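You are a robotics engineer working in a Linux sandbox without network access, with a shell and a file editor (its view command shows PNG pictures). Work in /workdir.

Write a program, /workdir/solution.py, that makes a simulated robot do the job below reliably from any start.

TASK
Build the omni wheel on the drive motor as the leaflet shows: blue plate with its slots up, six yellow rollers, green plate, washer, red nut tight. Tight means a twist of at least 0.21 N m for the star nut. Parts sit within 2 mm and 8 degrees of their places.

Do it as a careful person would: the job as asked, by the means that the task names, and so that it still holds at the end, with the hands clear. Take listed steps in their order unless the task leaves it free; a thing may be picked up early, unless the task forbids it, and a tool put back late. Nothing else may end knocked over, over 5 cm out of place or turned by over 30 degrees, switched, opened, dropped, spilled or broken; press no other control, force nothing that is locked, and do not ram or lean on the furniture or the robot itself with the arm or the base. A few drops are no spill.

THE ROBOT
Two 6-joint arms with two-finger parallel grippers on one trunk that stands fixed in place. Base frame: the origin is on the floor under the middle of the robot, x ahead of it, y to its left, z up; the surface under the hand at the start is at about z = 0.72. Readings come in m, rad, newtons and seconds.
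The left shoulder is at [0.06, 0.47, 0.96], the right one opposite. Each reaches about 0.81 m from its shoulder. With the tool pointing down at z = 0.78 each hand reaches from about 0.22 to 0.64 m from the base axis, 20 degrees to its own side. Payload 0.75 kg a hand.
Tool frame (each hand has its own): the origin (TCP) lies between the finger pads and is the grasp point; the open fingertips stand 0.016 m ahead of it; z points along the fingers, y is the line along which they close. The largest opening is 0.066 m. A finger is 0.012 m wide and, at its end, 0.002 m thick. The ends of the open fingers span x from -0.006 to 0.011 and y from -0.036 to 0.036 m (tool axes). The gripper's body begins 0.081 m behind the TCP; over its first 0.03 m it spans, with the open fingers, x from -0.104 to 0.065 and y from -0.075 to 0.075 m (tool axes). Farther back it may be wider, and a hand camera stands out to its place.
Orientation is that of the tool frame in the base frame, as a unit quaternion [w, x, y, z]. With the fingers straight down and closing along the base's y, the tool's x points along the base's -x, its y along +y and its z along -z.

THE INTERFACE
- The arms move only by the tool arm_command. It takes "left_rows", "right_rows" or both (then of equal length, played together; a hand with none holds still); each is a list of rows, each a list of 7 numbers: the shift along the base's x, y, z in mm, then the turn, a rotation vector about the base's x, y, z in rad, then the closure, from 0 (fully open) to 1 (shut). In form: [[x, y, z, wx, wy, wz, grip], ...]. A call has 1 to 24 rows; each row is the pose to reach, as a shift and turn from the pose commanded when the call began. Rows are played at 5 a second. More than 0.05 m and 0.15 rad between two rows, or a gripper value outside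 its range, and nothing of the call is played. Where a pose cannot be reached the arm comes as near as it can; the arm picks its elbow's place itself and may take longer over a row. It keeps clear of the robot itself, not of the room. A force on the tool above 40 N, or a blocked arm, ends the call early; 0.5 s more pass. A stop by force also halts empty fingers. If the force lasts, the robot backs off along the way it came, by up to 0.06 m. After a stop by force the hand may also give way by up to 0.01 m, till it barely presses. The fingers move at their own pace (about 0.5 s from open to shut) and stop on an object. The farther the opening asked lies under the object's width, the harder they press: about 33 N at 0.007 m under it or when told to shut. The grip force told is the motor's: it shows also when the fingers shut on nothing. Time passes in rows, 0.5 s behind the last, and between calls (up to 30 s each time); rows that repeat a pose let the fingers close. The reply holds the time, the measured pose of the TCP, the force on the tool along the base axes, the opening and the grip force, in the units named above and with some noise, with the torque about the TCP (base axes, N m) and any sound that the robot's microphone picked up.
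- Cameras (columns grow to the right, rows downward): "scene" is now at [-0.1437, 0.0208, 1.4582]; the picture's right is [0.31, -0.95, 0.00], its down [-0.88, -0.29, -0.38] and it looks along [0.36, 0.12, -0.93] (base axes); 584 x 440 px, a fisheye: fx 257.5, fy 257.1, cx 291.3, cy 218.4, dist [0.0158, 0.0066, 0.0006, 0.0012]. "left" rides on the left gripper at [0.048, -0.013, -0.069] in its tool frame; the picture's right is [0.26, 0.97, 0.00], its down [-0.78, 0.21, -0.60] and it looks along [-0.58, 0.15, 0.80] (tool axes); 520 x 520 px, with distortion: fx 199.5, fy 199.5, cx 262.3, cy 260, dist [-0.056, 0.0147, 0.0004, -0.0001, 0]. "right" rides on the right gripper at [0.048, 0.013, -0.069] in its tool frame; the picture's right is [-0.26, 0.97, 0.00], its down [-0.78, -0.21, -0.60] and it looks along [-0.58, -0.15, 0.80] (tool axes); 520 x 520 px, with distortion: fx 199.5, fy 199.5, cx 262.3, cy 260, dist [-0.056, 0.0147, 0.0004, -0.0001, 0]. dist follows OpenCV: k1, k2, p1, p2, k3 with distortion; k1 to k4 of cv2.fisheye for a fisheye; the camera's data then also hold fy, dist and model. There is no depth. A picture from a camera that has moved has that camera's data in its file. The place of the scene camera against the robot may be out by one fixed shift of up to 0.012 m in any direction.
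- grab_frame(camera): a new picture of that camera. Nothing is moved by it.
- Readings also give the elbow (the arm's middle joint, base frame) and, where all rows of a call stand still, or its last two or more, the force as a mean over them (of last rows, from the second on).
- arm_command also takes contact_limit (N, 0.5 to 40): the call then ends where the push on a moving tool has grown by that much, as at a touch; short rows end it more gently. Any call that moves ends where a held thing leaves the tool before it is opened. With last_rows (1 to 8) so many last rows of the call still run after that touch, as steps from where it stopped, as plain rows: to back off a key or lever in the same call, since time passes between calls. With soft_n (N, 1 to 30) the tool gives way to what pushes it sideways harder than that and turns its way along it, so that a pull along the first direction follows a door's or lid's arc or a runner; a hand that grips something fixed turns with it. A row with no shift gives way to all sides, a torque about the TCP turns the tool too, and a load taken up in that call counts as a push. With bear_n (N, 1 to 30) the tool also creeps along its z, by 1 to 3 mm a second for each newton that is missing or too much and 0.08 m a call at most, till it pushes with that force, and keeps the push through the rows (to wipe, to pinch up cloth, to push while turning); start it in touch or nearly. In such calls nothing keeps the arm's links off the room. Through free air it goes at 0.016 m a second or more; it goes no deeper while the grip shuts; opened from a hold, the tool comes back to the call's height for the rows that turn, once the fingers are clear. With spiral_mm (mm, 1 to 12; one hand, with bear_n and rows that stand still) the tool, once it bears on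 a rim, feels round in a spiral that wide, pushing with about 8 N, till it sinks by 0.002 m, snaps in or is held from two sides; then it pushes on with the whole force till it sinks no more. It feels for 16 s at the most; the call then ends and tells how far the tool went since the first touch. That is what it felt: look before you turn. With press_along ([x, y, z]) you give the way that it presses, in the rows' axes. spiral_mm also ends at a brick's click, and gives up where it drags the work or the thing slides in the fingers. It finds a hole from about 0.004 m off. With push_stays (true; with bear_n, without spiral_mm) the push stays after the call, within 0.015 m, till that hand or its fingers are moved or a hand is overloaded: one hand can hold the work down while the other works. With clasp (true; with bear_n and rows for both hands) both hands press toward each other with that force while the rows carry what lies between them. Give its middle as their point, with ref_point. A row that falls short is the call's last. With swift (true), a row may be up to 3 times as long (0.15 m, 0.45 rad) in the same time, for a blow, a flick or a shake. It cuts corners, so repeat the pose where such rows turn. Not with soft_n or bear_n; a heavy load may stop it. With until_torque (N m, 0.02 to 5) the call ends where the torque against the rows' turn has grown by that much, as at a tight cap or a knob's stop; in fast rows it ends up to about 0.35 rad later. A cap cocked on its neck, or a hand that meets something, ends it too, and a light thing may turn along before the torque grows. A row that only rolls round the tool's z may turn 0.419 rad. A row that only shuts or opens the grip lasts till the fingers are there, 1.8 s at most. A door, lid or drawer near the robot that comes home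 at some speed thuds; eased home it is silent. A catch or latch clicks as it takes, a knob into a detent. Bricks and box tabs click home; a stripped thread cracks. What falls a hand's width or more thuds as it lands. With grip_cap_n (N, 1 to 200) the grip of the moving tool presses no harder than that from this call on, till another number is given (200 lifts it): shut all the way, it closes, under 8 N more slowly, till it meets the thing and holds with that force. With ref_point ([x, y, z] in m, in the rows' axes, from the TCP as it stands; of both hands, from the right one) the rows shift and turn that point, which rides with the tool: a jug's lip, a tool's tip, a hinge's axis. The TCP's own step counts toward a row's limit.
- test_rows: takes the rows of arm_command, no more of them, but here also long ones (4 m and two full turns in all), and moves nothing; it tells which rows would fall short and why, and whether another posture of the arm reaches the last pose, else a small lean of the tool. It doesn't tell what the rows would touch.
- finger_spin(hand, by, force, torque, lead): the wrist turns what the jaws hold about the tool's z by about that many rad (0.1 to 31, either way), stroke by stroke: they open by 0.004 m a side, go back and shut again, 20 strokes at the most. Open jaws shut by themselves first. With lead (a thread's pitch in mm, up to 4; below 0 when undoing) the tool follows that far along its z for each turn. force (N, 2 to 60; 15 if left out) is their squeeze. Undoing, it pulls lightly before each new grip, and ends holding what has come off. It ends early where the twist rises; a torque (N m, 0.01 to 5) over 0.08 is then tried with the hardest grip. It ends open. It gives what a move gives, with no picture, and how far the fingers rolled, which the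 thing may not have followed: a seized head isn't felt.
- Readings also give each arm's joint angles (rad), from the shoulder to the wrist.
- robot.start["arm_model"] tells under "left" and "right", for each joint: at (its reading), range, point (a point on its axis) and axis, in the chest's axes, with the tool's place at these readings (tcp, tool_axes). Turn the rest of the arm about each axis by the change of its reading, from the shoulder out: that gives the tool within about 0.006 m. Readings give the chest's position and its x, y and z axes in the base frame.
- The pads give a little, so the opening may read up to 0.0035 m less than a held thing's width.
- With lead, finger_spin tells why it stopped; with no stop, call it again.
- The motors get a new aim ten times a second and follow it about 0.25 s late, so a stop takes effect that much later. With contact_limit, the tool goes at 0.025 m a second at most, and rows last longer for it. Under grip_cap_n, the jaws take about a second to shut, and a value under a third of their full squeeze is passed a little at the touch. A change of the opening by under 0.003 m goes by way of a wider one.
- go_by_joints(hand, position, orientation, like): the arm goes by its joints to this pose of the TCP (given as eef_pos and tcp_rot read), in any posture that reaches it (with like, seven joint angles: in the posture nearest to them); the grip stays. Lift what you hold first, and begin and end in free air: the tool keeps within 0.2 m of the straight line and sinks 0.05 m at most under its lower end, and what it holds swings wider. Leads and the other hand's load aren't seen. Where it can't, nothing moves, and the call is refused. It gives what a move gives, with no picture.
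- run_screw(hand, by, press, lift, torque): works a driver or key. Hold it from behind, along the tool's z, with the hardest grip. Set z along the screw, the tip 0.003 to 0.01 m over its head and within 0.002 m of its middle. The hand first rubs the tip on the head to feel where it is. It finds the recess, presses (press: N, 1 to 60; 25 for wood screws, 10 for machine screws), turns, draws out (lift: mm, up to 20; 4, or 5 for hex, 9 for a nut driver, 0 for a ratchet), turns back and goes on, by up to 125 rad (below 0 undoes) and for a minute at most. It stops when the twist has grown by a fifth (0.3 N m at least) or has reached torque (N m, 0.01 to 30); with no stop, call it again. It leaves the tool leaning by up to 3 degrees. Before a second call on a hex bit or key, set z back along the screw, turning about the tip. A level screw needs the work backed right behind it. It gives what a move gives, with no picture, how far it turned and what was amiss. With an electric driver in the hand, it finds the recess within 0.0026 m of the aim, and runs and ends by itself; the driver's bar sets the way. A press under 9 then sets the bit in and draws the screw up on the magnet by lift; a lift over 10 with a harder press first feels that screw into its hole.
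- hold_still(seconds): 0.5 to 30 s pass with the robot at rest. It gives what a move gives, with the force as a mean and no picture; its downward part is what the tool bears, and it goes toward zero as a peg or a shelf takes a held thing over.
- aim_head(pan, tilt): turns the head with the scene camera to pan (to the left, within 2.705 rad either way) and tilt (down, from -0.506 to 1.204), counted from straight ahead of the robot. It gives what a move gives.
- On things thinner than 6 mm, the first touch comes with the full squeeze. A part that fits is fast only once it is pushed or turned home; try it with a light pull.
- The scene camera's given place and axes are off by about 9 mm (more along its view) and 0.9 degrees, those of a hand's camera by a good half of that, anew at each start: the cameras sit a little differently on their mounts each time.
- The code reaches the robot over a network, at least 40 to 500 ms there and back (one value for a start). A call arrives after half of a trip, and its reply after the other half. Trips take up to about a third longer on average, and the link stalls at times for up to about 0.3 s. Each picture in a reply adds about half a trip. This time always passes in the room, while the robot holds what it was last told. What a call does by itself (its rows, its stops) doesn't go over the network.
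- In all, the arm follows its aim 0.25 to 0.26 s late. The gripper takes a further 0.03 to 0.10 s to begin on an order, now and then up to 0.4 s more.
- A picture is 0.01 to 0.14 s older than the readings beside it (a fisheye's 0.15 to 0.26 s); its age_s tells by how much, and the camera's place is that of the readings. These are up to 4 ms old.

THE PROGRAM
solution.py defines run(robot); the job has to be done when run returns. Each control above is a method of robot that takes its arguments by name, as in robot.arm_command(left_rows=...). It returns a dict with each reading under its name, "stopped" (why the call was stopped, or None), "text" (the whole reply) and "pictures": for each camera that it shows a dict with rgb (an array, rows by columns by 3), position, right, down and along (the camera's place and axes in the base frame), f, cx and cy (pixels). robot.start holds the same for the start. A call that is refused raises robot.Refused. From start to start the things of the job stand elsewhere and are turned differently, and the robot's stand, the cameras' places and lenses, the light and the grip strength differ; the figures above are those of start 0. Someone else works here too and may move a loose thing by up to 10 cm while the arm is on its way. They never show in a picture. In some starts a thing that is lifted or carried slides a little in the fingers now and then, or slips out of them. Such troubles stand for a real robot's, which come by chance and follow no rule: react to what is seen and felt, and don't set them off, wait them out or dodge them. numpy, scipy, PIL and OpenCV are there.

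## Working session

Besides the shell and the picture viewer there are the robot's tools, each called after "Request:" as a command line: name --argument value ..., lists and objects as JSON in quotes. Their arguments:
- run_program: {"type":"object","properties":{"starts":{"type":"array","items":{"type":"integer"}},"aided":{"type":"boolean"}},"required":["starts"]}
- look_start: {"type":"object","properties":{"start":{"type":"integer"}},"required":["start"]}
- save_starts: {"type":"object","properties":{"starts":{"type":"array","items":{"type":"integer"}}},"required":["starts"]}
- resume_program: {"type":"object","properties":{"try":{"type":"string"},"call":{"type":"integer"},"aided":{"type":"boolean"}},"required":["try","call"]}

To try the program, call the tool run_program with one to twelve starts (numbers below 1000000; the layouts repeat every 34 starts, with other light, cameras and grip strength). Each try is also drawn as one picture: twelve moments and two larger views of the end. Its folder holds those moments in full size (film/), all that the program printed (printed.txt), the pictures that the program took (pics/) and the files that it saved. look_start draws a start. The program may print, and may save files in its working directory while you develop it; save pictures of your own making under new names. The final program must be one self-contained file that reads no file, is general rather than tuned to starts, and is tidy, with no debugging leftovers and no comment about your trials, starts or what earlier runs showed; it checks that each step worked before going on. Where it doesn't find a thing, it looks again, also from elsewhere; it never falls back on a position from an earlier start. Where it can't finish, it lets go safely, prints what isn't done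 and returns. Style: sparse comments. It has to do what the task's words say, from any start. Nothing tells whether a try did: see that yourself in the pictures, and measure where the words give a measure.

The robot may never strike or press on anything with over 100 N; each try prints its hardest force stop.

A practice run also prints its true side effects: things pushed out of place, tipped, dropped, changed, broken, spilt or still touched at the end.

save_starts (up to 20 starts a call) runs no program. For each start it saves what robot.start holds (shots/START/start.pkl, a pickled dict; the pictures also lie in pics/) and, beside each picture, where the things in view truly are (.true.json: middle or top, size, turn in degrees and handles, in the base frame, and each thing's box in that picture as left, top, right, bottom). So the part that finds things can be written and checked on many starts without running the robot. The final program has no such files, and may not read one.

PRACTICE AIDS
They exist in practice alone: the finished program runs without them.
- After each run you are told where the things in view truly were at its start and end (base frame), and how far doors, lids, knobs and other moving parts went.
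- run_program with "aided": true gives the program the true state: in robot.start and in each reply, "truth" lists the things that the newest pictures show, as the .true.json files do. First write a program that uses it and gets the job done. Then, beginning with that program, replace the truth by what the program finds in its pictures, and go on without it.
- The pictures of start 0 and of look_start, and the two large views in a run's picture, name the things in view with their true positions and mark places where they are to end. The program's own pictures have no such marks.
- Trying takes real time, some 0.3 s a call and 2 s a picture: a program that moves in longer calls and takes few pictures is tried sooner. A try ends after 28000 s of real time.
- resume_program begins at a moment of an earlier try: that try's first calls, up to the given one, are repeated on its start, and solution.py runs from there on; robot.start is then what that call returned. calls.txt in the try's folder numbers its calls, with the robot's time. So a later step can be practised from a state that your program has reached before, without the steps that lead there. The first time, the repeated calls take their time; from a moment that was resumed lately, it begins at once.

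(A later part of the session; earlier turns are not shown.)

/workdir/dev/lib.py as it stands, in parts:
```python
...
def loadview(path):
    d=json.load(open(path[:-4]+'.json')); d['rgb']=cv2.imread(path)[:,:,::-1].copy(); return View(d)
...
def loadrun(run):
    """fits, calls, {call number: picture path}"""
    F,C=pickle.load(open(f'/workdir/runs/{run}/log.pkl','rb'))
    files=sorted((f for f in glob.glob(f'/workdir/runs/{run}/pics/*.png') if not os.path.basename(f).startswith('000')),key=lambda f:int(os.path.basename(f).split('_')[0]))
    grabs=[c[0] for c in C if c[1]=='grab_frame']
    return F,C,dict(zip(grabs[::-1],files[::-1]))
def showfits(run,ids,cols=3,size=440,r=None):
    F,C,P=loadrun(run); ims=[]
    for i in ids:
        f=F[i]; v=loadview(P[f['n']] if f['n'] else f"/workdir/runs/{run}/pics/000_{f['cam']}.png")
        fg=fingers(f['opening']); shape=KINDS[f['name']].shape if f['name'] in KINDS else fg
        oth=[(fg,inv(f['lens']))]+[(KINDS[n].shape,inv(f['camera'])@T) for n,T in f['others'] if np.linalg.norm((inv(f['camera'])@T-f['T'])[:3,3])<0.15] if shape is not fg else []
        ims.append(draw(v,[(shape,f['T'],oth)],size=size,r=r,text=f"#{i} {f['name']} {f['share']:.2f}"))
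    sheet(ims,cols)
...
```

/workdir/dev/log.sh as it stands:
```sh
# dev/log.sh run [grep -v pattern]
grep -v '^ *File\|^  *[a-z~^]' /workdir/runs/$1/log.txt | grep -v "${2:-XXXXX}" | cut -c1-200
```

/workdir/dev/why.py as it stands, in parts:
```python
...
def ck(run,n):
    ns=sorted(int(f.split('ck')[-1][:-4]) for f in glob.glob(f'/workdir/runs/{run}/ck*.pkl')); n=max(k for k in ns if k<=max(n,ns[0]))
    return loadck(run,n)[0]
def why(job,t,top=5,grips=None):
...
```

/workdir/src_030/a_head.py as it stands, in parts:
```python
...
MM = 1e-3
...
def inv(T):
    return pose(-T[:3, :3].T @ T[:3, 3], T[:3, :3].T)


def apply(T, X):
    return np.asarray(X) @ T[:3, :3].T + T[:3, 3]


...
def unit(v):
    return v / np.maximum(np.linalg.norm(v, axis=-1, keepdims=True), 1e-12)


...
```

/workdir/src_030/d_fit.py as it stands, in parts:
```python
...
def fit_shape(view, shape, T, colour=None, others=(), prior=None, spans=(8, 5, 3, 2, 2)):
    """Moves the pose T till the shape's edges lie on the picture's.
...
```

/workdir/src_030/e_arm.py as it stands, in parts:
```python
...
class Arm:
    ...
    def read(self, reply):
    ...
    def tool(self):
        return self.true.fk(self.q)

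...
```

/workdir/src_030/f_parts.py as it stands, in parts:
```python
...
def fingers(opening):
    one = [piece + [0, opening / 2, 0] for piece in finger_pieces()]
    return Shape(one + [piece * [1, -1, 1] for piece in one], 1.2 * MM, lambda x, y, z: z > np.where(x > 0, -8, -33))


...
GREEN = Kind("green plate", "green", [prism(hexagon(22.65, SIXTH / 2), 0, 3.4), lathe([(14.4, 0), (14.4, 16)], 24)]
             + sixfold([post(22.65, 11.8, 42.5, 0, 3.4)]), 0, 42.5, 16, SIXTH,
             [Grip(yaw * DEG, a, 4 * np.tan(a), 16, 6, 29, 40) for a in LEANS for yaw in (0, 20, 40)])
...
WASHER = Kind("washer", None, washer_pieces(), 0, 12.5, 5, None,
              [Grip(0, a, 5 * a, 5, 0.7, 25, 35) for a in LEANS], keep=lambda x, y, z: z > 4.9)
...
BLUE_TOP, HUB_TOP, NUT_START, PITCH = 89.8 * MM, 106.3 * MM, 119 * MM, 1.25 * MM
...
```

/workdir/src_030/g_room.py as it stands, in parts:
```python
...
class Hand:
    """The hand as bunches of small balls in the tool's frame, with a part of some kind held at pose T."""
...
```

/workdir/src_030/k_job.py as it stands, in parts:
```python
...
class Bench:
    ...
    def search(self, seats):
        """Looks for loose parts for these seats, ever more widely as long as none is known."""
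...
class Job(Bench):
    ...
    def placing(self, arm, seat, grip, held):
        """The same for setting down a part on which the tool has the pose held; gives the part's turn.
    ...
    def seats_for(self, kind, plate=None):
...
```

```bash
cd /workdir && sh dev/log.sh 030_start111 "checkpoint" | cut -c1-200 | awk '$1>=360 && $1<=404';  sh dev/log.sh 030_start145 "checkpoint" | cut -c1-200 | awk '$1>=402 && $1<=424'; cat > tmp/hit.py <<'E'
exec(open('/workdir/dev/why.py').read())
for run,ns in (('029_start111',(47,50,53)),('030_start145',(40,))):
    for n in ns:
        job=ck(run,n); a=job.active; T=a.tool(); h=Hand(a.opening)
        for z in (124.8,115,105,95,80,68):
            p=apply(inv(T),apply(job.motor.T,(0,0,z*MM))); B=h.balls.reshape(-1,4); d=np.linalg.norm(B[:,:3]-p,axis=1)-B[:,3]
            print(run,n,z,(p*1e3).round(),round(d.min()*1e3,1),(B[d.argmin()]*1e3).round())
E
python3 tmp/hit.py
```

```text
 360      fit#150 washer pic 360 share 0.39 n 12 odd 1 blur 2.6 d [-7.1, -6.3, 7.6, -0.3, 0.5, 0.7]
 360      fit#151 washer pic 360 share 0.38 n 13 odd 0 blur 2.5 d [6.0, 3.5, -6.1, 0.1, -0.3, -0.2]
 360      fit#152 washer pic 360 share 0.38 n 14 odd 1 blur 2.7 d [1.2, 1.6, -4.3, -0.5, 1.1, 0.5]
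 360      fit#153 washer pic 360 share 0.32 n 11 odd 2 blur 2.6 d [7.0, 1.0, -1.4, 0.2, -0.0, 1.0]
 360   555 route 3 0.04
 361   558   follow l err [-0.7, 0.3, 1.8, -0.1, -0.5, 0.2] half [3.6, 10.2, 7.5, 1.8, 1.7, 5.5] bend 1.28
 362      fit#154 nut pic 362 share 1.00 n 30 odd 0 blur 1.4 d [0.5, 0.5, -0.4, -0.0, -0.4, 0.2]
 362      fit#155 washer pic 362 share 0.45 n 8 odd 0 blur 2.5 d [-1.4, -0.2, 6.6, 0.0, 0.2, 0.1]
 362      fit#156 washer pic 362 share 0.43 n 8 odd 0 blur 2.4 d [-0.5, -0.2, 0.7, -0.2, 0.1, 0.0]
 362      fit#157 washer pic 362 share 0.32 n 6 odd 1 blur 2.3 d [-3.3, 0.8, 1.0, -0.1, 0.0, 0.1]
 362      fit#158 washer pic 362 share 0.23 n 5 odd 2 blur 2.7 d [-0.6, 3.3, 5.0, 0.3, 0.1, -0.2]
 362   558 route 2 0.04
 363   560   follow l err [0.8, -1.2, -0.1, 0.3, 0.3, -0.0] half [3.4, 11.1, 7.4, 1.6, 1.8, 4.9] bend 1.66
 364      fit#159 nut pic 364 share 1.00 n 29 odd 0 blur 1.0 d [-0.2, -0.9, 0.7, 0.1, 0.3, 0.1]
 364      fit#160 washer pic 364 share 0.44 n 9 odd 0 blur 2.6 d [2.1, -0.2, 1.8, 0.1, 0.3, -0.5]
 364      fit#161 washer pic 364 share 0.37 n 8 odd 0 blur 2.7 d [1.9, 0.1, 4.6, 0.1, 0.2, -0.4]
 364      fit#162 washer pic 364 share 0.48 n 11 odd 0 blur 2.5 d [1.9, -0.4, 4.1, 0.5, -0.2, 0.4]
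 364      fit#163 washer pic 364 share 0.33 n 8 odd 0 blur 2.6 d [0.4, -1.0, 1.3, -0.0, 0.2, -0.1]
 364   560 route 3 0.04
 365   564   follow l err [0.5, -0.3, 1.7, -0.2, -0.0, 0.1] half [3.7, 11.7, 7.5, 1.6, 1.7, 5.0] bend 1.53
 366      fit#164 washer pic 366 share 0.31 n 13 odd 1 blur 3.6 d [3.3, -3.0, 0.9, 0.1, -1.5, 1.1]
 366      fit#165 washer pic 366 share 0.33 n 13 odd 1 blur 3.4 d [1.9, -5.4, 4.1, -0.0, 0.2, -0.3]
 366   564 route 3 0.04
 367   568   follow l err [-1.8, 1.3, -0.8, -0.1, -0.2, -0.1] half [3.7, 12.1, 7.6, 1.8, 1.7, 4.9] bend 1.10
 368      fit#166 nut pic 368 share 1.00 n 46 odd 1 blur 1.5 d [0.7, 1.7, -1.4, 0.1, 0.2, 0.2]
 368      fit#167 washer pic 368 share 0.86 n 15 odd 0 blur 2.5 d [-1.1, -0.2, -8.6, -0.5, 0.1, -0.0]
 368   568 spotted washer@[432.8, -70.2, 740.7] yaw 0.1 tilt 0.1 | err [-6.2, 3.8, -0.3] yaw 0.0 tilt 0
 368   568 choose [[5.4]]
 368   568 plan left washer@[432.8, -70.2, 740.7] yaw 0.1 tilt 0.1 | err [-6.2, 3.8, -0.3] yaw 0.0 tilt 0 5 0
 369   570 route 2 0.04
 370   573   follow l err [2.1, 0.5, -1.5, 0.3, 0.2, 0.4] half [3.3, 12.3, 7.3, 2.0, 1.9, 4.9] bend 0.78
 371      fit#168 washer pic 371 share 0.79 n 37 odd 2 blur 3.8 d [0.3, 3.0, -4.1, -0.4, 1.8, -0.4]
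 371      fit#169 washer pic 371 share 0.80 n 38 odd 1 blur 7.8 d [0.4, 2.8, -3.8, -0.6, 1.7, 0.1]
 371   573 seen washer@[432.2, -68.5, 741.7] yaw 1.9 tilt 0.2 | err [-6.8, 5.5, 0.7] yaw 0.0 tilt 0
 372   575   follow l err [-0.0, 1.7, -1.8, 0.2, 0.1, -0.2] half [2.6, 12.1, 6.5, 2.1, 2.0, 5.1] bend 0.83
 373   576   slide [0.3, -2.1, -4.2] extra [0.1, 0.1, -0.2] err [0.7, 0.8, -0.2] | q-pred [1.5, -0.3, 1.5, 0.0, -0.7, 0.0] pred [-1, 15, -16, 0, 0, 0]
 374      fit#170 washer pic 374 share 0.70 n 33 odd 2 blur 1.2 d [-0.0, -0.2, -1.1, -0.7, 0.2, -0.5]
 374      fit#171 washer pic 374 share 0.67 n 32 odd 0 blur 8.1 d [-0.2, 0.1, -1.2, -2.0, 0.3, -1.9]
 374   576 seen washer@[432.0, -68.1, 741.2] yaw 2.3 tilt 0.4 | err [-7.0, 5.9, 0.2] yaw 0.0 tilt 0
 374   576 gate [-1.0, -0.5, 0.0, -0.6, -0.1, 0.6]
 375   578   slide [-0.7, -0.9, -3.7] extra [0.1, 0.0, -0.0] err [0.2, -0.3, 0.7] | q-pred [0.2, -1.0, -0.2, -1.0, -0.3, 0.1] pred [-2, 9, -4, 0, -5, 0]
 376   579   slide [-0.0, 0.0, -3.3] extra [0.0, -0.1, -0.0] err [0.2, -0.3, -0.6] | q-pred [-0.1, 3.5, -5.4, 0.8, 3.2, -0.7] pred [0, 6, -1, 0, -5, 0]
 376   579 landed [-0.2, 0.3, 0.6, -0.5, -0.1, 0.7]
 377   580   slide [-0.2, 0.3, -3.9] extra [0.3, -0.5, -0.2] err [0.6, -1.3, 2.5] | q-pred [-0.3, -3.6, 1.0, -0.7, -5.0, 0.9] pred [0, 7, 0, 0, -6, 0]
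 378   581 closed 0.0242 21.7
 379   583   follow l err [-1.0, 1.5, -5.8, 0.3, 0.1, -0.1] half [3.5, 12.1, 7.4, 2.2, 2.9, 5.1] bend 0.81
 380      fit#172 washer pic 380 share 0.72 n 31 odd 6 blur 2.3 d [-1.0, 2.1, 0.4, 0.6, 0.0, -0.3]
 380      fit#173 washer pic 380 share 0.87 n 34 odd 3 blur 9.0 d [-1.5, 2.0, 4.5, -8.7, -2.4, -3.8]
 380   583 held [0.6, -0.2, -1.8, 0.2, 0.8, -1.0] washer@[431.4, -68.1, 775.3] yaw 2.3 tilt 0.5 | err [-7.6, 6.9, 0.3] yaw 0.0 tilt 2
 380   583 route 2 0.04
 381   588   follow l err [-0.6, 0.3, -1.0, -0.0, 0.2, -0.4] half [3.5, 12.1, 7.4, 2.2, 2.9, 5.1] bend 1.36
 382      fit#174 washer pic 382 share 0.73 n 31 odd 1 blur 0.8 d [-0.2, -0.1, 0.1, -0.2, -0.2, -0.4]
 382      fit#175 washer pic 382 share 0.71 n 30 odd 0 blur 8.8 d [-0.4, -0.2, 0.2, -0.1, -0.9, -0.7]
 382   588 held [0.6, -0.3, -1.7, 0.5, 0.6, -1.1] washer@[442.2, 169.8, 876.2] yaw 90.2 tilt 0.3 | err [-10.8, 1.8, 1.2] yaw 0.0 tilt 1
 382      fit#176 motor pic 382 share 0.82 n 127 odd 2 blur 1.5 d [-0.5, -0.3, -0.4, -0.2, 0.0, -0.0]
 383   590   follow l err [1.3, -0.5, -1.2, -0.2, -0.1, 0.0] half [3.5, 12.1, 7.2, 2.0, 2.9, 5.4] bend 1.36
 384   591   slide [-1.4, 0.7, -4.8] extra [0.5, -1.1, -0.4] err [1.1, -1.3, -0.4] | q-pred [0.7, 2.7, -3.4, -0.5, -5.0, 1.3] pred [-2, 7, 7, 4, -5, -11]
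 385      fit#177 washer pic 385 share 0.72 n 30 odd 0 blur 0.7 d [-0.0, -0.1, 0.6, -0.0, -0.2, -0.3]
 385      fit#178 washer pic 385 share 0.73 n 30 odd 0 blur 8.8 d [-0.0, -0.2, 1.4, -0.4, -0.2, -0.6]
 385   591 held [0.6, -0.2, -1.5, 0.7, 0.5, -1.2] washer@[444.3, 168.0, 855.7] yaw 90.6 tilt 0.5 | err [-9.7, 3.0, 0.7] yaw 0.0 tilt 1
 385      fit#179 motor pic 385 share 0.85 n 145 odd 1 blur 0.3 d [-0.0, 0.3, -0.0, 0.0, 0.1, -0.0]
 385   591 gate [-1.2, 1.3, 0.7, 0.3, 0.3, 0.1]
 386   593   slide [-1.4, 1.6, -4.1] extra [0.4, -1.0, -0.8] err [0.0, -0.9, 0.2] | q-pred [-0.6, -0.7, 0.4, -0.5, -3.6, -1.1] pred [-1, 3, 10, 5, -6, -10]
 387   594   slide [-0.2, 1.1, -3.4] extra [2.7, 3.1, 0.0] err [-0.0, -0.6, -0.8] | q-pred [-0.4, 0.6, 1.9, 0.9, -5.1, 0.4] pred [2, 1, 11, 5, -14, 0]
 388   596   slide [0.0, 0.6, 0.8] extra [0.1, -0.3, 0.3] err [-0.1, -0.4, -0.9] | q-pred [-0.5, 0.0, 0.7, 0.0, -2.0, -0.1] pred [1, 0, 0, 0, 2, 0]
 388   596 landed [0.1, 0.4, 0.9, 0.4, 0.3, 0.6]
 389   597   slide [0.1, 0.4, -7.3] extra [0.2, -0.6, -1.3] err [2.2, -1.0, 7.0] | q-pred [0.4, -11.5, -3.1, 4.3, 1.9, 1.8] pred [0, 13, 4, 6, -11, -10]
 389   597 wiggle 17.7237662244456
 390   602 wiggled 11.611087709302526
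 390   602 down 11.611087709302526
 391   603   follow l err [-0.2, -0.1, 0.5, 0.1, -0.2, 0.1] half [4.3, 10.7, 7.7, 1.7, 2.2, 5.3] bend 1.39
 391   603 trouble the washer doesn't go down
 393   606   follow l err [0.9, 0.8, -2.7, 0.4, -0.2, 0.7] half [4.3, 10.7, 7.7, 1.7, 2.2, 5.3] bend 1.35
 393   606 route 2 0.04
 394   608   follow l err [-1.3, 0.3, -2.3, 0.3, 0.1, 0.0] half [4.3, 10.7, 7.7, 1.7, 2.2, 5.3] bend 1.34
 395      fit#180 washer pic 395 share 0.18 n 8 odd 0 blur 0.7 d [-0.0, -0.1, 0.0, -0.1, -0.0, 0.1]
 395      fit#181 washer pic 395 share 0.78 n 29 odd 1 blur 8.7 d [1.0, -2.8, -1.4, -0.1, -0.2, 2.0]
 395   608 held [-2.5, -0.7, 3.4, -0.9, 23.6, 0.1] washer@[440.8, 170.1, 872.7] yaw 92.2 tilt 23.0 | err [-12.2, 2.1, -2.3] yaw -0.0 tilt 40
 395      fit#182 motor pic 395 share 0.86 n 129 odd 2 blur 0.3 d [0.1, -0.0, -0.1, -0.3, 0.0, 0.1]
 396   611   follow l err [0.1, 0.1, 0.6, -0.1, -0.1, 0.1] half [4.3, 11.3, 8.8, 1.7, 2.2, 5.2] bend 1.45
 397   612   slide [-0.2, 0.2, -6.6] extra [-0.1, 0.1, -0.0] err [-0.0, 0.0, -0.9] | q-pred [-0.3, 2.2, 0.3, 1.6, -0.1, -2.6] pred [0, 12, 5, 7, -9, -16]
 398      fit#183 washer pic 398 share 0.60 n 23 odd 0 blur 1.1 d [-0.2, 0.2, -0.4, 0.2, 0.1, 0.0]
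 398      fit#184 washer pic 398 share 0.63 n 23 odd 4 blur 8.9 d [6.3, 5.2, -0.9, -1.5, -0.6, 3.6]
 398   612 held [-2.5, -0.9, 3.1, -1.0, 23.8, 0.1] washer@[443.9, 169.3, 855.5] yaw 90.7 tilt 0.2 | err [-11.1, 2.3, -4.5] yaw -0.0 tilt 17
 398      fit#185 motor pic 398 share 0.72 n 49 odd 1 blur 1.0 d [-0.0, 0.6, -0.2, 0.0, -0.0, -0.0]
 398   612 gate [0.1, 0.3, 1.0, 0.2, -0.0, -0.1]
 399   614   slide [-0.2, 0.8, -3.8] extra [-0.4, -0.1, -0.4] err [-0.9, 0.0, -0.5] | q-pred [-1.1, 0.4, 1.9, 0.3, 0.7, -2.1] pred [0, 5, 6, 4, -6, -11]
 400   615   slide [0.7, 0.3, -2.7] extra [3.8, 0.5, 2.1] err [0.2, 0.4, -0.3] | q-pred [0.5, 0.4, 1.2, 1.6, -0.4, -1.3] pred [2, 6, 0, 3, -5, 0]
 400   615 landed [-0.2, -0.4, 0.3, 0.0, -0.1, 0.0]
 401   616   slide [-0.2, -0.4, -7.9] extra [0.0, -0.1, -0.1] err [0.4, 0.4, 0.2] | q-pred [0.1, 0.7, -0.6, 1.5, 1.9, 2.6] pred [0, 17, 0, 6, -9, -8]
 402   618   slide [-0.4, -0.4, -9.2] extra [0.4, -0.3, -0.0] err [3.1, 0.3, 6.8] | q-pred [0.8, -8.5, -2.6, 11.4, 9.6, 1.0] pred [0, 20, 0, 7, -10, -20]
 402   618 wiggle 9.827571590956484
 403   623 wiggled 2.5836008884887463
 403   623 down 2.5836008884887463
 404   624   follow l err [-0.2, 0.5, 0.1, 0.1, -0.1, 0.2] half [4.2, 11.3, 8.7, 1.6, 2.3, 4.9] bend 1.46
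 404   624 trouble the washer doesn't go down
 402   674 closed 0.0238 32.8
 403   676   follow l err [-0.6, 1.5, -7.0, 0.4, 0.3, 0.3] half [4.0, 11.0, 8.6, 1.7, 1.4, 5.3] bend 0.82
 404      fit#169 washer pic 404 share 0.87 n 37 odd 11 blur 2.4 d [-1.2, 2.5, 1.1, 0.1, 1.1, 2.4]
 404   676 held [-1.8, -1.1, -1.7, -1.8, 1.3, 1.0] washer@[432.1, -67.8, 773.7] yaw -1.0 tilt 2.6 | err [-6.9, 8.2, -2.3] yaw -0.0 tilt 3
 404   676 route 3 0.04
 405   682   follow l err [0.6, 0.4, 0.1, 0.1, -0.2, 0.1] half [4.0, 11.0, 8.6, 1.7, 1.4, 5.3] bend 1.25
 406      fit#170 washer pic 406 share 0.85 n 36 odd 0 blur 0.7 d [-0.1, -0.2, 0.4, -0.3, -0.0, 0.1]
 406   682 held [-1.7, -1.3, -1.5, -1.8, 1.1, 1.0] washer@[443.8, 170.8, 876.4] yaw 105.5 tilt 0.5 | err [-8.2, 2.8, -0.6] yaw 0.0 tilt 0
 406      fit#171 motor pic 406 share 0.85 n 114 odd 2 blur 1.4 d [-0.5, -0.1, -0.5, -0.1, 0.2, -0.2]
 407   685   follow l err [0.7, 0.1, 0.9, 0.2, -0.2, 0.3] half [4.0, 11.0, 8.6, 1.7, 1.4, 5.2] bend 1.26
 408   686   slide [-0.8, -0.1, -6.9] extra [0.3, -0.1, 0.2] err [0.7, 0.2, -0.1] | q-pred [-0.2, 1.4, -0.7, 3.9, -0.0, 1.4] pred [0, 9, 8, 1, -15, -10]
 409      fit#172 washer pic 409 share 0.88 n 38 odd 0 blur 0.7 d [0.0, 0.0, 0.1, -0.1, 0.1, 0.2]
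 409   686 held [-1.7, -1.3, -1.5, -2.0, 1.1, 1.0] washer@[444.1, 170.1, 855.4] yaw 105.7 tilt 0.6 | err [-7.9, 3.1, -0.6] yaw -0.0 tilt 0
 409      fit#173 motor pic 409 share 0.83 n 130 odd 1 blur 0.3 d [0.1, 0.3, 0.0, -0.2, -0.0, 0.0]
 409   686 gate [-0.8, -0.3, 0.3, -0.4, 0.0, -0.3]
 410   688   slide [-1.0, -0.0, -4.5] extra [-0.5, -0.8, -0.1] err [0.8, 0.4, -0.2] | q-pred [1.4, 1.2, -1.0, 1.4, -0.5, -1.0] pred [-1, 5, 6, 0, -9, -10]
 411   690   slide [-1.0, -0.2, -3.0] extra [1.1, -1.3, 1.0] err [-0.6, -0.5, 0.0] | q-pred [-1.7, -1.1, 1.9, 0.7, -1.5, -1.4] pred [-2, 6, 0, 0, 0, -2]
 412   691   slide [0.6, 0.5, -0.0] extra [2.2, 3.0, 2.1] err [-0.4, -0.7, -0.2] | q-pred [-1.7, 0.5, -0.0, 0.6, -0.6, 0.9] pred [2, 0, 0, 0, -1, 0]
 413   692   slide [0.4, 0.7, 0.2] extra [-0.3, 0.3, 0.6] err [-0.1, -0.2, -0.4] | q-pred [-0.5, 0.1, 0.5, 0.3, -0.8, -0.3] pred [2, 0, 0, 0, 0, 1]
 413   692 landed [0.1, 0.2, 0.4, -0.5, -0.1, -0.4]
 414   693   slide [0.1, 0.2, -7.8] extra [-0.1, 0.9, -3.7] err [2.4, 0.1, 6.4] | q-pred [-1.0, -6.1, -6.0, 11.4, 9.5, 1.6] pred [2, 6, 14, 5, -26, -6]
 414   693 wiggle 15.773918425873722
 415   699 wiggled 11.264794613083605
 415   699 down 11.264794613083605
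 416   700   follow l err [0.5, -0.1, 0.2, 0.0, -0.1, -0.4] half [4.6, 11.0, 8.8, 1.7, 1.3, 5.3] bend 1.29
 416   700 trouble the washer doesn't go down
 418   703   follow l err [0.5, -0.0, -2.2, 0.2, 0.1, -0.3] half [4.6, 11.0, 8.8, 1.7, 1.3, 5.3] bend 1.26
 418   703 route 2 0.04
 419   705   follow l err [0.3, -0.2, 0.1, -0.0, 0.2, -0.3] half [4.6, 11.0, 8.8, 1.7, 1.3, 5.3] bend 1.11
 420      fit#174 washer pic 420 share 0.30 n 13 odd 0 blur 0.7 d [0.0, -0.0, -0.3, -0.1, -0.0, -0.0]
 420      fit#175 washer pic 420 share 0.56 n 19 odd 4 blur 8.9 d [-6.5, -4.7, 0.8, 3.5, 0.4, -0.3]
 420   705 trouble the washer can't be made out in the hand
 421   708 route 2 0.04
 422   709   follow l err [0.3, -0.2, -0.2, 0.0, -0.0, -0.1] half [4.6, 11.0, 8.6, 1.7, 1.4, 5.3] bend 1.11
 423      fit#176 washer pic 423 share 0.33 n 14 odd 0 blur 1.0 d [0.1, 0.0, -0.1, -0.2, -0.1, -0.1]
 423      fit#177 washer pic 423 share 0.45 n 20 odd 5 blur 9.0 d [-0.7, -8.4, -1.1, 1.1, 0.7, -1.2]
 423   709 trouble the washer can't be made out in the hand
 424   711 stopover 5.489673020985439 1 [0.2949 0.0414 0.72  ]
 424   711 route 3 0.04
029_start111 47 124.8 [-21. -71. -81.] -2.2 [-13. -67. -86.  12.]
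029_start111 47 115 [-21. -71. -71.] 5.0 [-13. -67. -86.  12.]
029_start111 47 105 [-21. -72. -62.] 14.2 [-13. -67. -86.  12.]
029_start111 47 95 [-21. -72. -52.] 23.8 [-13. -67. -86.  12.]
029_start111 47 80 [-21. -72. -37.] 33.2 [-23. -38. -50.   3.]
029_start111 47 68 [-21. -73. -25.] 36.7 [-21. -36. -38.   3.]
029_start111 50 124.8 [-21. -73. -83.] -1.7 [-13. -67. -86.  12.]
029_start111 50 115 [-21. -74. -73.] 4.8 [-13. -67. -86.  12.]
029_start111 50 105 [-22. -74. -63.] 13.7 [-13. -67. -86.  12.]
029_start111 50 95 [-22. -74. -53.] 23.2 [-13. -67. -86.  12.]
029_start111 50 80 [-23. -75. -38.] 35.3 [-23. -38. -50.   3.]
029_start111 50 68 [-24. -76. -26.] 39.1 [-21. -36. -38.   3.]
029_start111 53 124.8 [-21. -69. -83.] -3.7 [-13. -67. -86.  12.]
029_start111 53 115 [-21. -69. -73.] 3.3 [-13. -67. -86.  12.]
029_start111 53 105 [-22. -70. -63.] 12.5 [-13. -67. -86.  12.]
029_start111 53 95 [-23. -70. -53.] 22.1 [-13. -67. -86.  12.]
029_start111 53 80 [-24. -70. -38.] 30.1 [-23. -38. -50.   3.]
029_start111 53 68 [-25. -70. -27.] 33.6 [-21. -36. -38.   3.]
030_start145 40 124.8 [-21. -77. -78.] 3.4 [-13. -67. -86.  12.]
030_start145 40 115 [-22. -77. -68.] 10.5 [-13. -67. -86.  12.]
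030_start145 40 105 [-22. -77. -58.] 19.3 [-13. -67. -86.  12.]
030_start145 40 95 [-22. -77. -48.] 28.6 [-13. -67. -86.  12.]
030_start145 40 80 [-22. -78. -33.] 39.7 [-23. -38. -50.   3.]
030_start145 40 68 [-23. -78. -21.] 43.0 [-21. -36. -38.   3.]
```

```bash
cd /workdir && cat > tmp/w1.py <<'E'
exec(open('/workdir/dev/why.py').read())
showfits('030_start111',[172,177,181],3,440,60); a=cv2.imread('tmp/a.png')
showfits('030_start145',[169,172,174],3,440,60); b=cv2.imread('tmp/a.png')
cv2.imwrite('tmp/a.png',np.vstack([a,b]))
E
python3 tmp/w1.py; cat > tmp/w2.py <<'E'
import glob,re,numpy as np
for f in sorted(glob.glob('/workdir/runs/02[7-9]_*/log.txt')+glob.glob('/workdir/runs/03*/log.txt')):
    held=None; out=[]
    for l in open(f):
        m=re.search(r'plan (\w+) washer@.* tilt \d+ (\d+) (\w+)$',l)
        if m: out.append(f'|{m[1][0]}{m[2]}')
        m=re.search(r'^\s*(\d+).*held \[([^\]]*)\] washer@\[([^\]]*)\].*err \[([^\]]*)\].*tilt (\d+)',l)
        if m: held=(np.array(eval(m[2]))[:3],np.array(eval(m[4])),eval(m[3])[2],m[5])
        m=re.search(r'sits.*green plate.*err \[([^\]]*)\]',l)
        if m: g=np.array(eval(m[1]))
        if held and held[2]>800:
            m=re.search(r'(wiggle|down) (-?[\d.]+)',l)
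            if m:
                out.append(f'held {held[0]} rel {(held[1]-g).round(1)} t{held[3]} {m[1]} {float(m[2]):.1f}'); held=None
    print(f[14:-8],*out)
E
python3 tmp/w2.py
```

```text
027_start69 |r5 held [ 0.  -0.6 -1.3] rel [-1.2 -1.   1.6] t2 down 11.7 held [-6.7 -0.7  1.8] rel [ 0.8 -1.2  0.5] t2 wiggle 9.8
027_start71 |l3 held [ 0.6 -0.1 -1.8] rel [ 1.1 -1.  -0.1] t1 down 2.4
027_start73 held [-0.9  0.1 -0.2] rel [ 1.5  0.8 -0.8] t1 down 0.4
027_start75 |r0 held [-0.9 -0.6 -0.8] rel [-0.1  0.6  0.9] t4 down 2.7
027_start78 |r0 held [ 1.2 -0.7 -1.5] rel [-0.5  1.2  0.6] t1 down 1.5
027_start84 |r0 held [ 1.8 -0.3 -0.5] rel [ 0.1 -0.3  1.2] t2 down 3.1
027_start87 |r4 held [ 0.3 -0.5 -0.8] rel [1.1 0.1 0.6] t1 down 0.1
027_start90 held [-0.8  0.4  0.1] rel [ 0.3  0.1 -0.2] t1 down 3.1
027_start93 |r0 held [ 0.1  0.1 -0.3] rel [ 0.3 -0.2 -1.1] t2 down 1.5
027_start94 |l5 held [ 0.7 -0.3 -0.2] rel [1.6 0.5 0.3] t0 down 4.3
027_start97 |r2 held [-0.2  0.2 -1.4] rel [1.  0.2 1.7] t1 down 1.4
027_start98 |l6 |l5 |l6 |l7 |l8 |r8 |r8 |l2 |l0 |l3 |l1
028_start98 |l6 |l7 held [-1.8 -0.1 -0.7] rel [-0.7 -1.3  0.7] t1 down 1.2
029_start104 held [-3. -1. -3.] rel [ 0.   0.9 -0.1] t1 down 1.1
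029_start111
029_start113 |r3 held [-1.5 -0.9 -2. ] rel [-0.2  0.4 -1. ] t2 down -0.4
029_start115 |r2 held [-1.4  0.6 -2.3] rel [-0.6  0.4  1.6] t1 down 0.2
029_start116
029_start122 held [-2.   0.3 -2.8] rel [ 1.4  1.2 -1.2] t1 down 0.4
029_start123 |r2 held [-1.4  0.5 -2. ] rel [-1.3  0.4  1.8] t2 down 0.2
029_start125 held [-0.7  0.2 -2.1] rel [ 0.4  0.3 -1.1] t0 down 1.4
029_start126 held [-1.9  0.2 -2.5] rel [ 0.  -0.3  0.8] t0 down 2.7
029_start132 |l6 held [-2.7 -0.2 -1.3] rel [-0.7 -0.6  0.6] t1 down 1.3
029_start134 |r2 held [ 0.5 -0.6 -2.1] rel [ 0.2 -1.6 -0.6] t2 down -1.3
029_start135 |r2 held [-0.9 -0.1 -3.1] rel [-0.4  0.6  0.4] t1 down 0.1
030_start111 |l5 held [ 0.6 -0.2 -1.5] rel [-2.7 -2.1  0. ] t1 wiggle 17.7 held [-2.5 -0.9  3.1] rel [-4.1 -2.8 -5.2] t17 wiggle 9.8 |l0 |l0 held [-0.2 -0.2  1.1] rel [-0.7  0.1 -1.9] t0 down -0.2
030_start116 |r0 held [ 1.2  0.4 -2.9] rel [ 0.  -0.6 -0.2] t1 down -0.1
030_start123 |r3 held [-1.7 -0.2 -2.1] rel [-0.8 -0.2  0.9] t1 down 0.3
030_start145 |l5 held [-1.7 -1.3 -1.5] rel [-0.7 -3.2 -0.6] t0 wiggle 15.8 |l1 held [0.3 0.1 0. ] rel [ 0.1 -0.8 -1.2] t0 down 2.5
```

View /workdir/tmp/a.png

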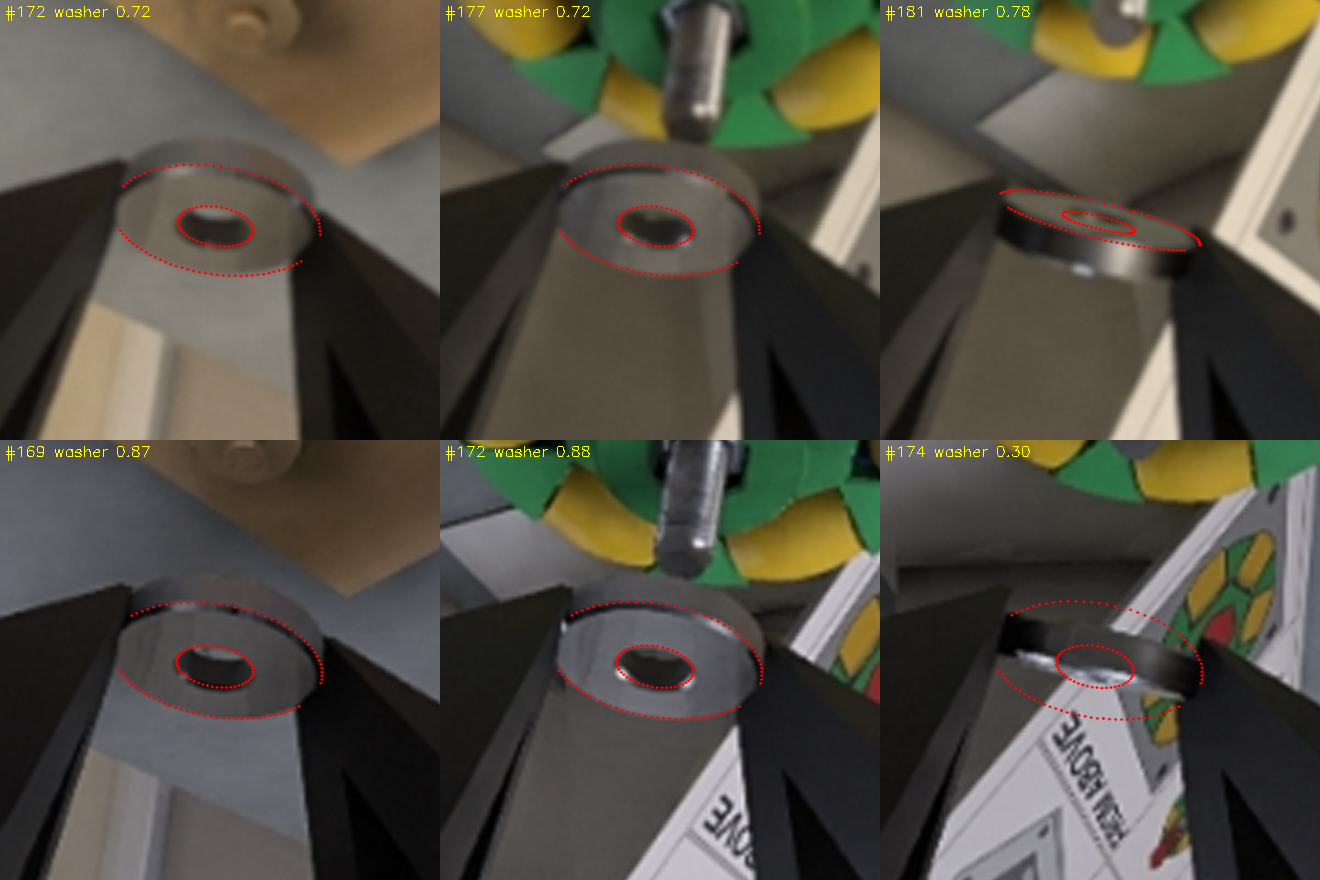

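```bash
cd /workdir && cat > tmp/w3.py <<'E'
exec(open('/workdir/dev/why.py').read())
import re
for run in sorted(glob.glob('/workdir/runs/02[89]_*')+glob.glob('/workdir/runs/03*')):
    run=os.path.basename(run); F,C,P=loadrun(run); held=None; first=None
    for l in open(f'/workdir/runs/{run}/log.txt'):
        m=re.search(r'^\s*(\d+).*held \[([^\]]*)\] washer@\[([^\]]*)\].*err \[([^\]]*)\].*tilt (\d+)',l)
        if m: held=(int(m[1]),np.array(eval(m[4])),eval(m[3])[2])
        m=re.search(r'sits.*green plate.*err \[([^\]]*)\]',l)
        if m: g=np.array(eval(m[1]))
        if held and held[2]>800 and re.search(r'(wiggle|down) (-?[\d.]+)',l): first=held; break
    if not first: continue
    f=[f for f in F if f['n']==first[0] and f['name']=='washer'][0]; v=loadview(P[f['n']])
    oth=[(fingers(f['opening']),inv(f['lens']))]; Rt=inv(f['lens'])[:3,:3]; B=np.kron(np.eye(2),Rt); out=[]
    for sd in ([3,0.4,3,30,60,30],[5,3,5,30,60,30]):
        firm=B@np.diag((np.array(sd)*1e-3)**-2.)@B.T
        fit=fit_shape(v,WASHER.shape,f['T'],None,oth,(f['T'],firm),(3,2,2))
        d=f['camera'][:3,:3]@(fit.T-f['T'])[:3,3]*1e3; out.append(((first[1]-g+d).round(1),round(fit.share,2)))
    job=ck(run,first[0]); seat=job.seats_for(WASHER)[0]
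    st=[min(job.placing(a,seat,gr,gr.T)[0] for a in job.arms) for gr in WASHER.grips]
    print(run,(first[1]-g).round(1),round(f['share'],2),'sight',(f['camera'][:3,:3]@unit(f['T'][:3,3])).round(1),*[x for o in out for x in o],np.round(st,1))
E
python3 tmp/w3.py; python3 - <<'E'
import glob,json,numpy as np
s=set()
for f in glob.glob('/workdir/shots/*/pics/*scene.true.json'):
    d=json.load(open(f)); d=d['things'] if isinstance(d,dict) else d
    for t in d:
        if 'leaflet' in t['name']: s.add((round((t['centre'][0]-0.087)/0.05)*0.05,round((t['centre'][1]-0.288+0.035)/0.05)*0.05-0.035))
print([(round(x,2),round(y,3),round(np.hypot(x-0.06,0.47-abs(y)),3)) for x,y in sorted(s)])
E
```

```text
[(0.4, -0.135, np.float64(0.477)), (0.45, -0.135, np.float64(0.514)), (0.45, -0.085, np.float64(0.548)), (0.45, -0.035, np.float64(0.584)), (0.45, 0.015, np.float64(0.599)), (0.45, 0.065, np.float64(0.562)), (0.45, 0.165, np.float64(0.495)), (0.45, 0.265, np.float64(0.441)), (0.5, -0.135, np.float64(0.553)), (0.5, -0.085, np.float64(0.585)), (0.5, -0.035, np.float64(0.619)), (0.5, 0.015, np.float64(0.633)), (0.5, 0.065, np.float64(0.598)), (0.55, -0.085, np.float64(0.623))]Traceback (most recent call last):
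  File "/workdir/tmp/w3.py", line 17, in <module>
    d=f['camera'][:3,:3]@(fit.T-f['T'])[:3,3]*1e3; out.append(((first[1]-g+d).round(1),round(fit.share,2)))
                                                                         ^
NameError: name 'g' is not defined
```

```bash
cd /workdir && sed -i 's/02\[89\]_/029_/' tmp/w3.py && python3 tmp/w3.py
```

```text
029_start104 [ 0.   0.9 -0.1] 0.88 sight [ 0.5  0.6 -0.6] [-0.4  0.4  0.3] 0.88 [-0.5  0.2  0.4] 0.88 [2.2 2.4 2.1 2.2 2.3 2.6 2.9 3.2 3.4]
029_start113 [-0.2  0.4 -1. ] 0.96 sight [ 0.3  0.7 -0.7] [-0.2  0.3 -0.9] 0.97 [-0.2  0.2 -0.9] 0.97 [2.4 4.  2.4 2.2 2.4 2.7 2.9 3.2 3.4]
029_start115 [-0.6  0.4  1.6] 0.78 sight [ 0.6 -0.  -0.8] [-0.9  0.4  2. ] 0.79 [-1.   0.4  2. ] 0.79 [1.9 2.1 2.  1.9 2.1 2.3 2.6 2.8 3.1]
029_start122 [ 1.4  1.2 -1.2] 0.9 sight [ 0.6  0.5 -0.6] [ 1.3  1.1 -1.1] 0.89 [ 1.3  1.1 -1.1] 0.9 [3.2 inf inf 2.9 2.8 2.9 3.3 3.4 3.8]
029_start123 [-1.3  0.4  1.8] 0.72 sight [ 0.4  0.5 -0.8] [-1.2  0.4  1.7] 0.72 [-1.1  0.5  1.5] 0.73 [2.1 4.2 2.1 2.1 2.1 2.3 2.6 2.8 3. ]
029_start125 [ 0.4  0.3 -1.1] 0.86 sight [ 0.7  0.5 -0.6] [ 0.5  0.3 -1.1] 0.86 [ 0.5  0.3 -1.1] 0.86 [2.3 2.7 2.3 2.4 2.5 2.8 3.1 3.3 3.5]
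029_start126 [ 0.  -0.3  0.8] 0.78 sight [ 0.7  0.5 -0.5] [-0.  -0.3  0.8] 0.78 [-0.1 -0.3  0.8] 0.78 [2.3 inf 2.5 2.3 2.3 2.5 2.8 3.  3.3]
029_start132 [-0.7 -0.6  0.6] 0.89 sight [ 0.8  0.4 -0.5] [-0.2 -0.4  0.3] 0.89 [ 0.1 -0.2  0.2] 0.89 [1.8 1.8 1.7 1.8 2.  2.2 2.5 2.7 2.9]
029_start134 [ 0.2 -1.6 -0.6] 0.95 sight [ 0.   0.6 -0.8] [ 0.1 -1.9 -0.2] 0.95 [ 0.1 -2.  -0.2] 0.95 [2.1 2.1 2.  2.  2.2 2.4 2.6 2.9 3.1]
029_start135 [-0.4  0.6  0.4] 0.82 sight [ 0.2  0.6 -0.8] [-0.5  0.1  1. ] 0.83 [-0.6 -0.   1.1] 0.84 [1.9 2.  1.9 2.  2.2 2.4 2.7 2.9 3.1]
030_start111 [-2.7 -2.1  0. ] 0.72 sight [ 0.7  0.5 -0.6] [-2.2 -1.8 -0.4] 0.72 [-2.  -1.5 -0.6] 0.73 [2.1 2.2 2.1 2.1 2.3 2.6 2.9 3.2 3.5]
030_start116 [ 0.  -0.6 -0.2] 0.89 sight [-0.1 -0.2 -1. ] [ 0.1 -0.5  0.1] 0.89 [ 0.1 -0.5  0.1] 0.89 [2.2 3.4 2.3 2.2 2.2 2.4 2.7 3.  3.2]
030_start123 [-0.8 -0.2  0.9] 0.64 sight [ 0.5  0.5 -0.7] [-0.6  0.1  0.6] 0.63 [-0.6  0.2  0.5] 0.63 [2.3 4.2 2.6 2.3 2.4 2.7 3.1 3.5 3.7]
030_start145 [-0.7 -3.2 -0.6] 0.88 sight [ 0.5  0.7 -0.6] [-0.7 -3.1 -0.6] 0.87 [-0.6 -3.1 -0.7] 0.87 [2.3 2.1 2.1 2.2 2.5 2.9 3.3 3.7 4.1]
```

```bash
cd /workdir && python3 - <<'E'
s=open('tmp/w3.py').read()
i=s.index("    oth=[(fingers")
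s=s[:i]+'''    back=inv(f['camera']); G=[T for n,T in f['others'] if n=='green plate'][0]; M=[T for n,T in f['others'] if n=='motor'][0]
    oth=[(fingers(f['opening']),inv(f['lens'])),(WASHER.shape,f['T'])]+[(KINDS[n].shape,back@T) for n,T in f['others'] if n!='green plate']
    firm=np.diag((np.array([3,3,3,10,10,10])*1e-3)**-2.)
    fit=fit_shape(v,GREEN.shape,back@G,'green',oth,(back@G,firm),(4,3,2,2))
    d=((f['camera']@fit.T)-G)[:3,3]*1e3
    print(run,'washer rel',(first[1]-g).round(1),'cover moves',d.round(1),'left',(first[1]-g-d).round(1),round(fit.share,2),round(fit.count),'cover-shaft',((apply(G,(0,0,0.016))-apply(M,(0,0,HUB_TOP)))*1e3).round(1))
'''
open('tmp/w4.py','w').write(s)
E
python3 tmp/w4.py
```

```text
029_start104 washer rel [ 0.   0.9 -0.1] cover moves [-0.6 -0.2  0.4] left [ 0.6  1.1 -0.5] 0.75 95 cover-shaft [ 0.3  0.  -0. ]
029_start113 washer rel [-0.2  0.4 -1. ] cover moves [-0.1 -0.7 -0.2] left [-0.1  1.1 -0.8] 0.68 76 cover-shaft [0.6 0.6 0. ]
029_start115 washer rel [-0.6  0.4  1.6] cover moves [-0.2 -0.2  1.2] left [-0.4  0.6  0.4] 0.8 93 cover-shaft [ 0.6  0.6 -0.5]
029_start122 washer rel [ 1.4  1.2 -1.2] cover moves [ 0.7  0.1 -0.1] left [ 0.7  1.1 -1.1] 0.73 88 cover-shaft [-0.3  0.1  0.3]
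029_start123 washer rel [-1.3  0.4  1.8] cover moves [-0.3  0.7  1.5] left [-1.  -0.3  0.3] 0.79 86 cover-shaft [ 0.6  0.1 -0.8]
029_start125 washer rel [ 0.4  0.3 -1.1] cover moves [ 0.1  0.8 -0.5] left [ 0.3 -0.5 -0.6] 0.8 126 cover-shaft [-0.3  0.3  0.4]
029_start126 washer rel [ 0.  -0.3  0.8] cover moves [0.2 0.1 0.4] left [-0.2 -0.4  0.4] 0.61 92 cover-shaft [ 0.5  0.4 -0.4]
029_start132 washer rel [-0.7 -0.6  0.6] cover moves [-0.1 -0.6  0.7] left [-0.6 -0.  -0.1] 0.75 102 cover-shaft [ 0.3  0.4 -0.8]
029_start134 washer rel [ 0.2 -1.6 -0.6] cover moves [ 0.  -0.5 -0.3] left [ 0.2 -1.1 -0.3] 0.75 90 cover-shaft [ 0.6  1.2 -0.4]
029_start135 washer rel [-0.4  0.6  0.4] cover moves [ 0.  -0.1 -0. ] left [-0.4  0.7  0.4] 0.7 77 cover-shaft [ 0.   0.3 -0.5]
030_start111 washer rel [-2.7 -2.1  0. ] cover moves [ 0.1  0.6 -1. ] left [-2.8 -2.7  1. ] 0.84 94 cover-shaft [0.7 0.2 0.4]
030_start116 washer rel [ 0.  -0.6 -0.2] cover moves [-0.  -0.3  0.4] left [ 0.  -0.3 -0.6] 0.83 66 cover-shaft [-0.2  0.6 -0.5]
030_start123 washer rel [-0.8 -0.2  0.9] cover moves [-0.1  0.3 -0.3] left [-0.7 -0.5  1.2] 0.7 80 cover-shaft [0.4 0.3 0.3]
030_start145 washer rel [-0.7 -3.2 -0.6] cover moves [ 0.1 -0.1 -0.8] left [-0.8 -3.1  0.2] 0.77 104 cover-shaft [0.  0.8 0.6]
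```

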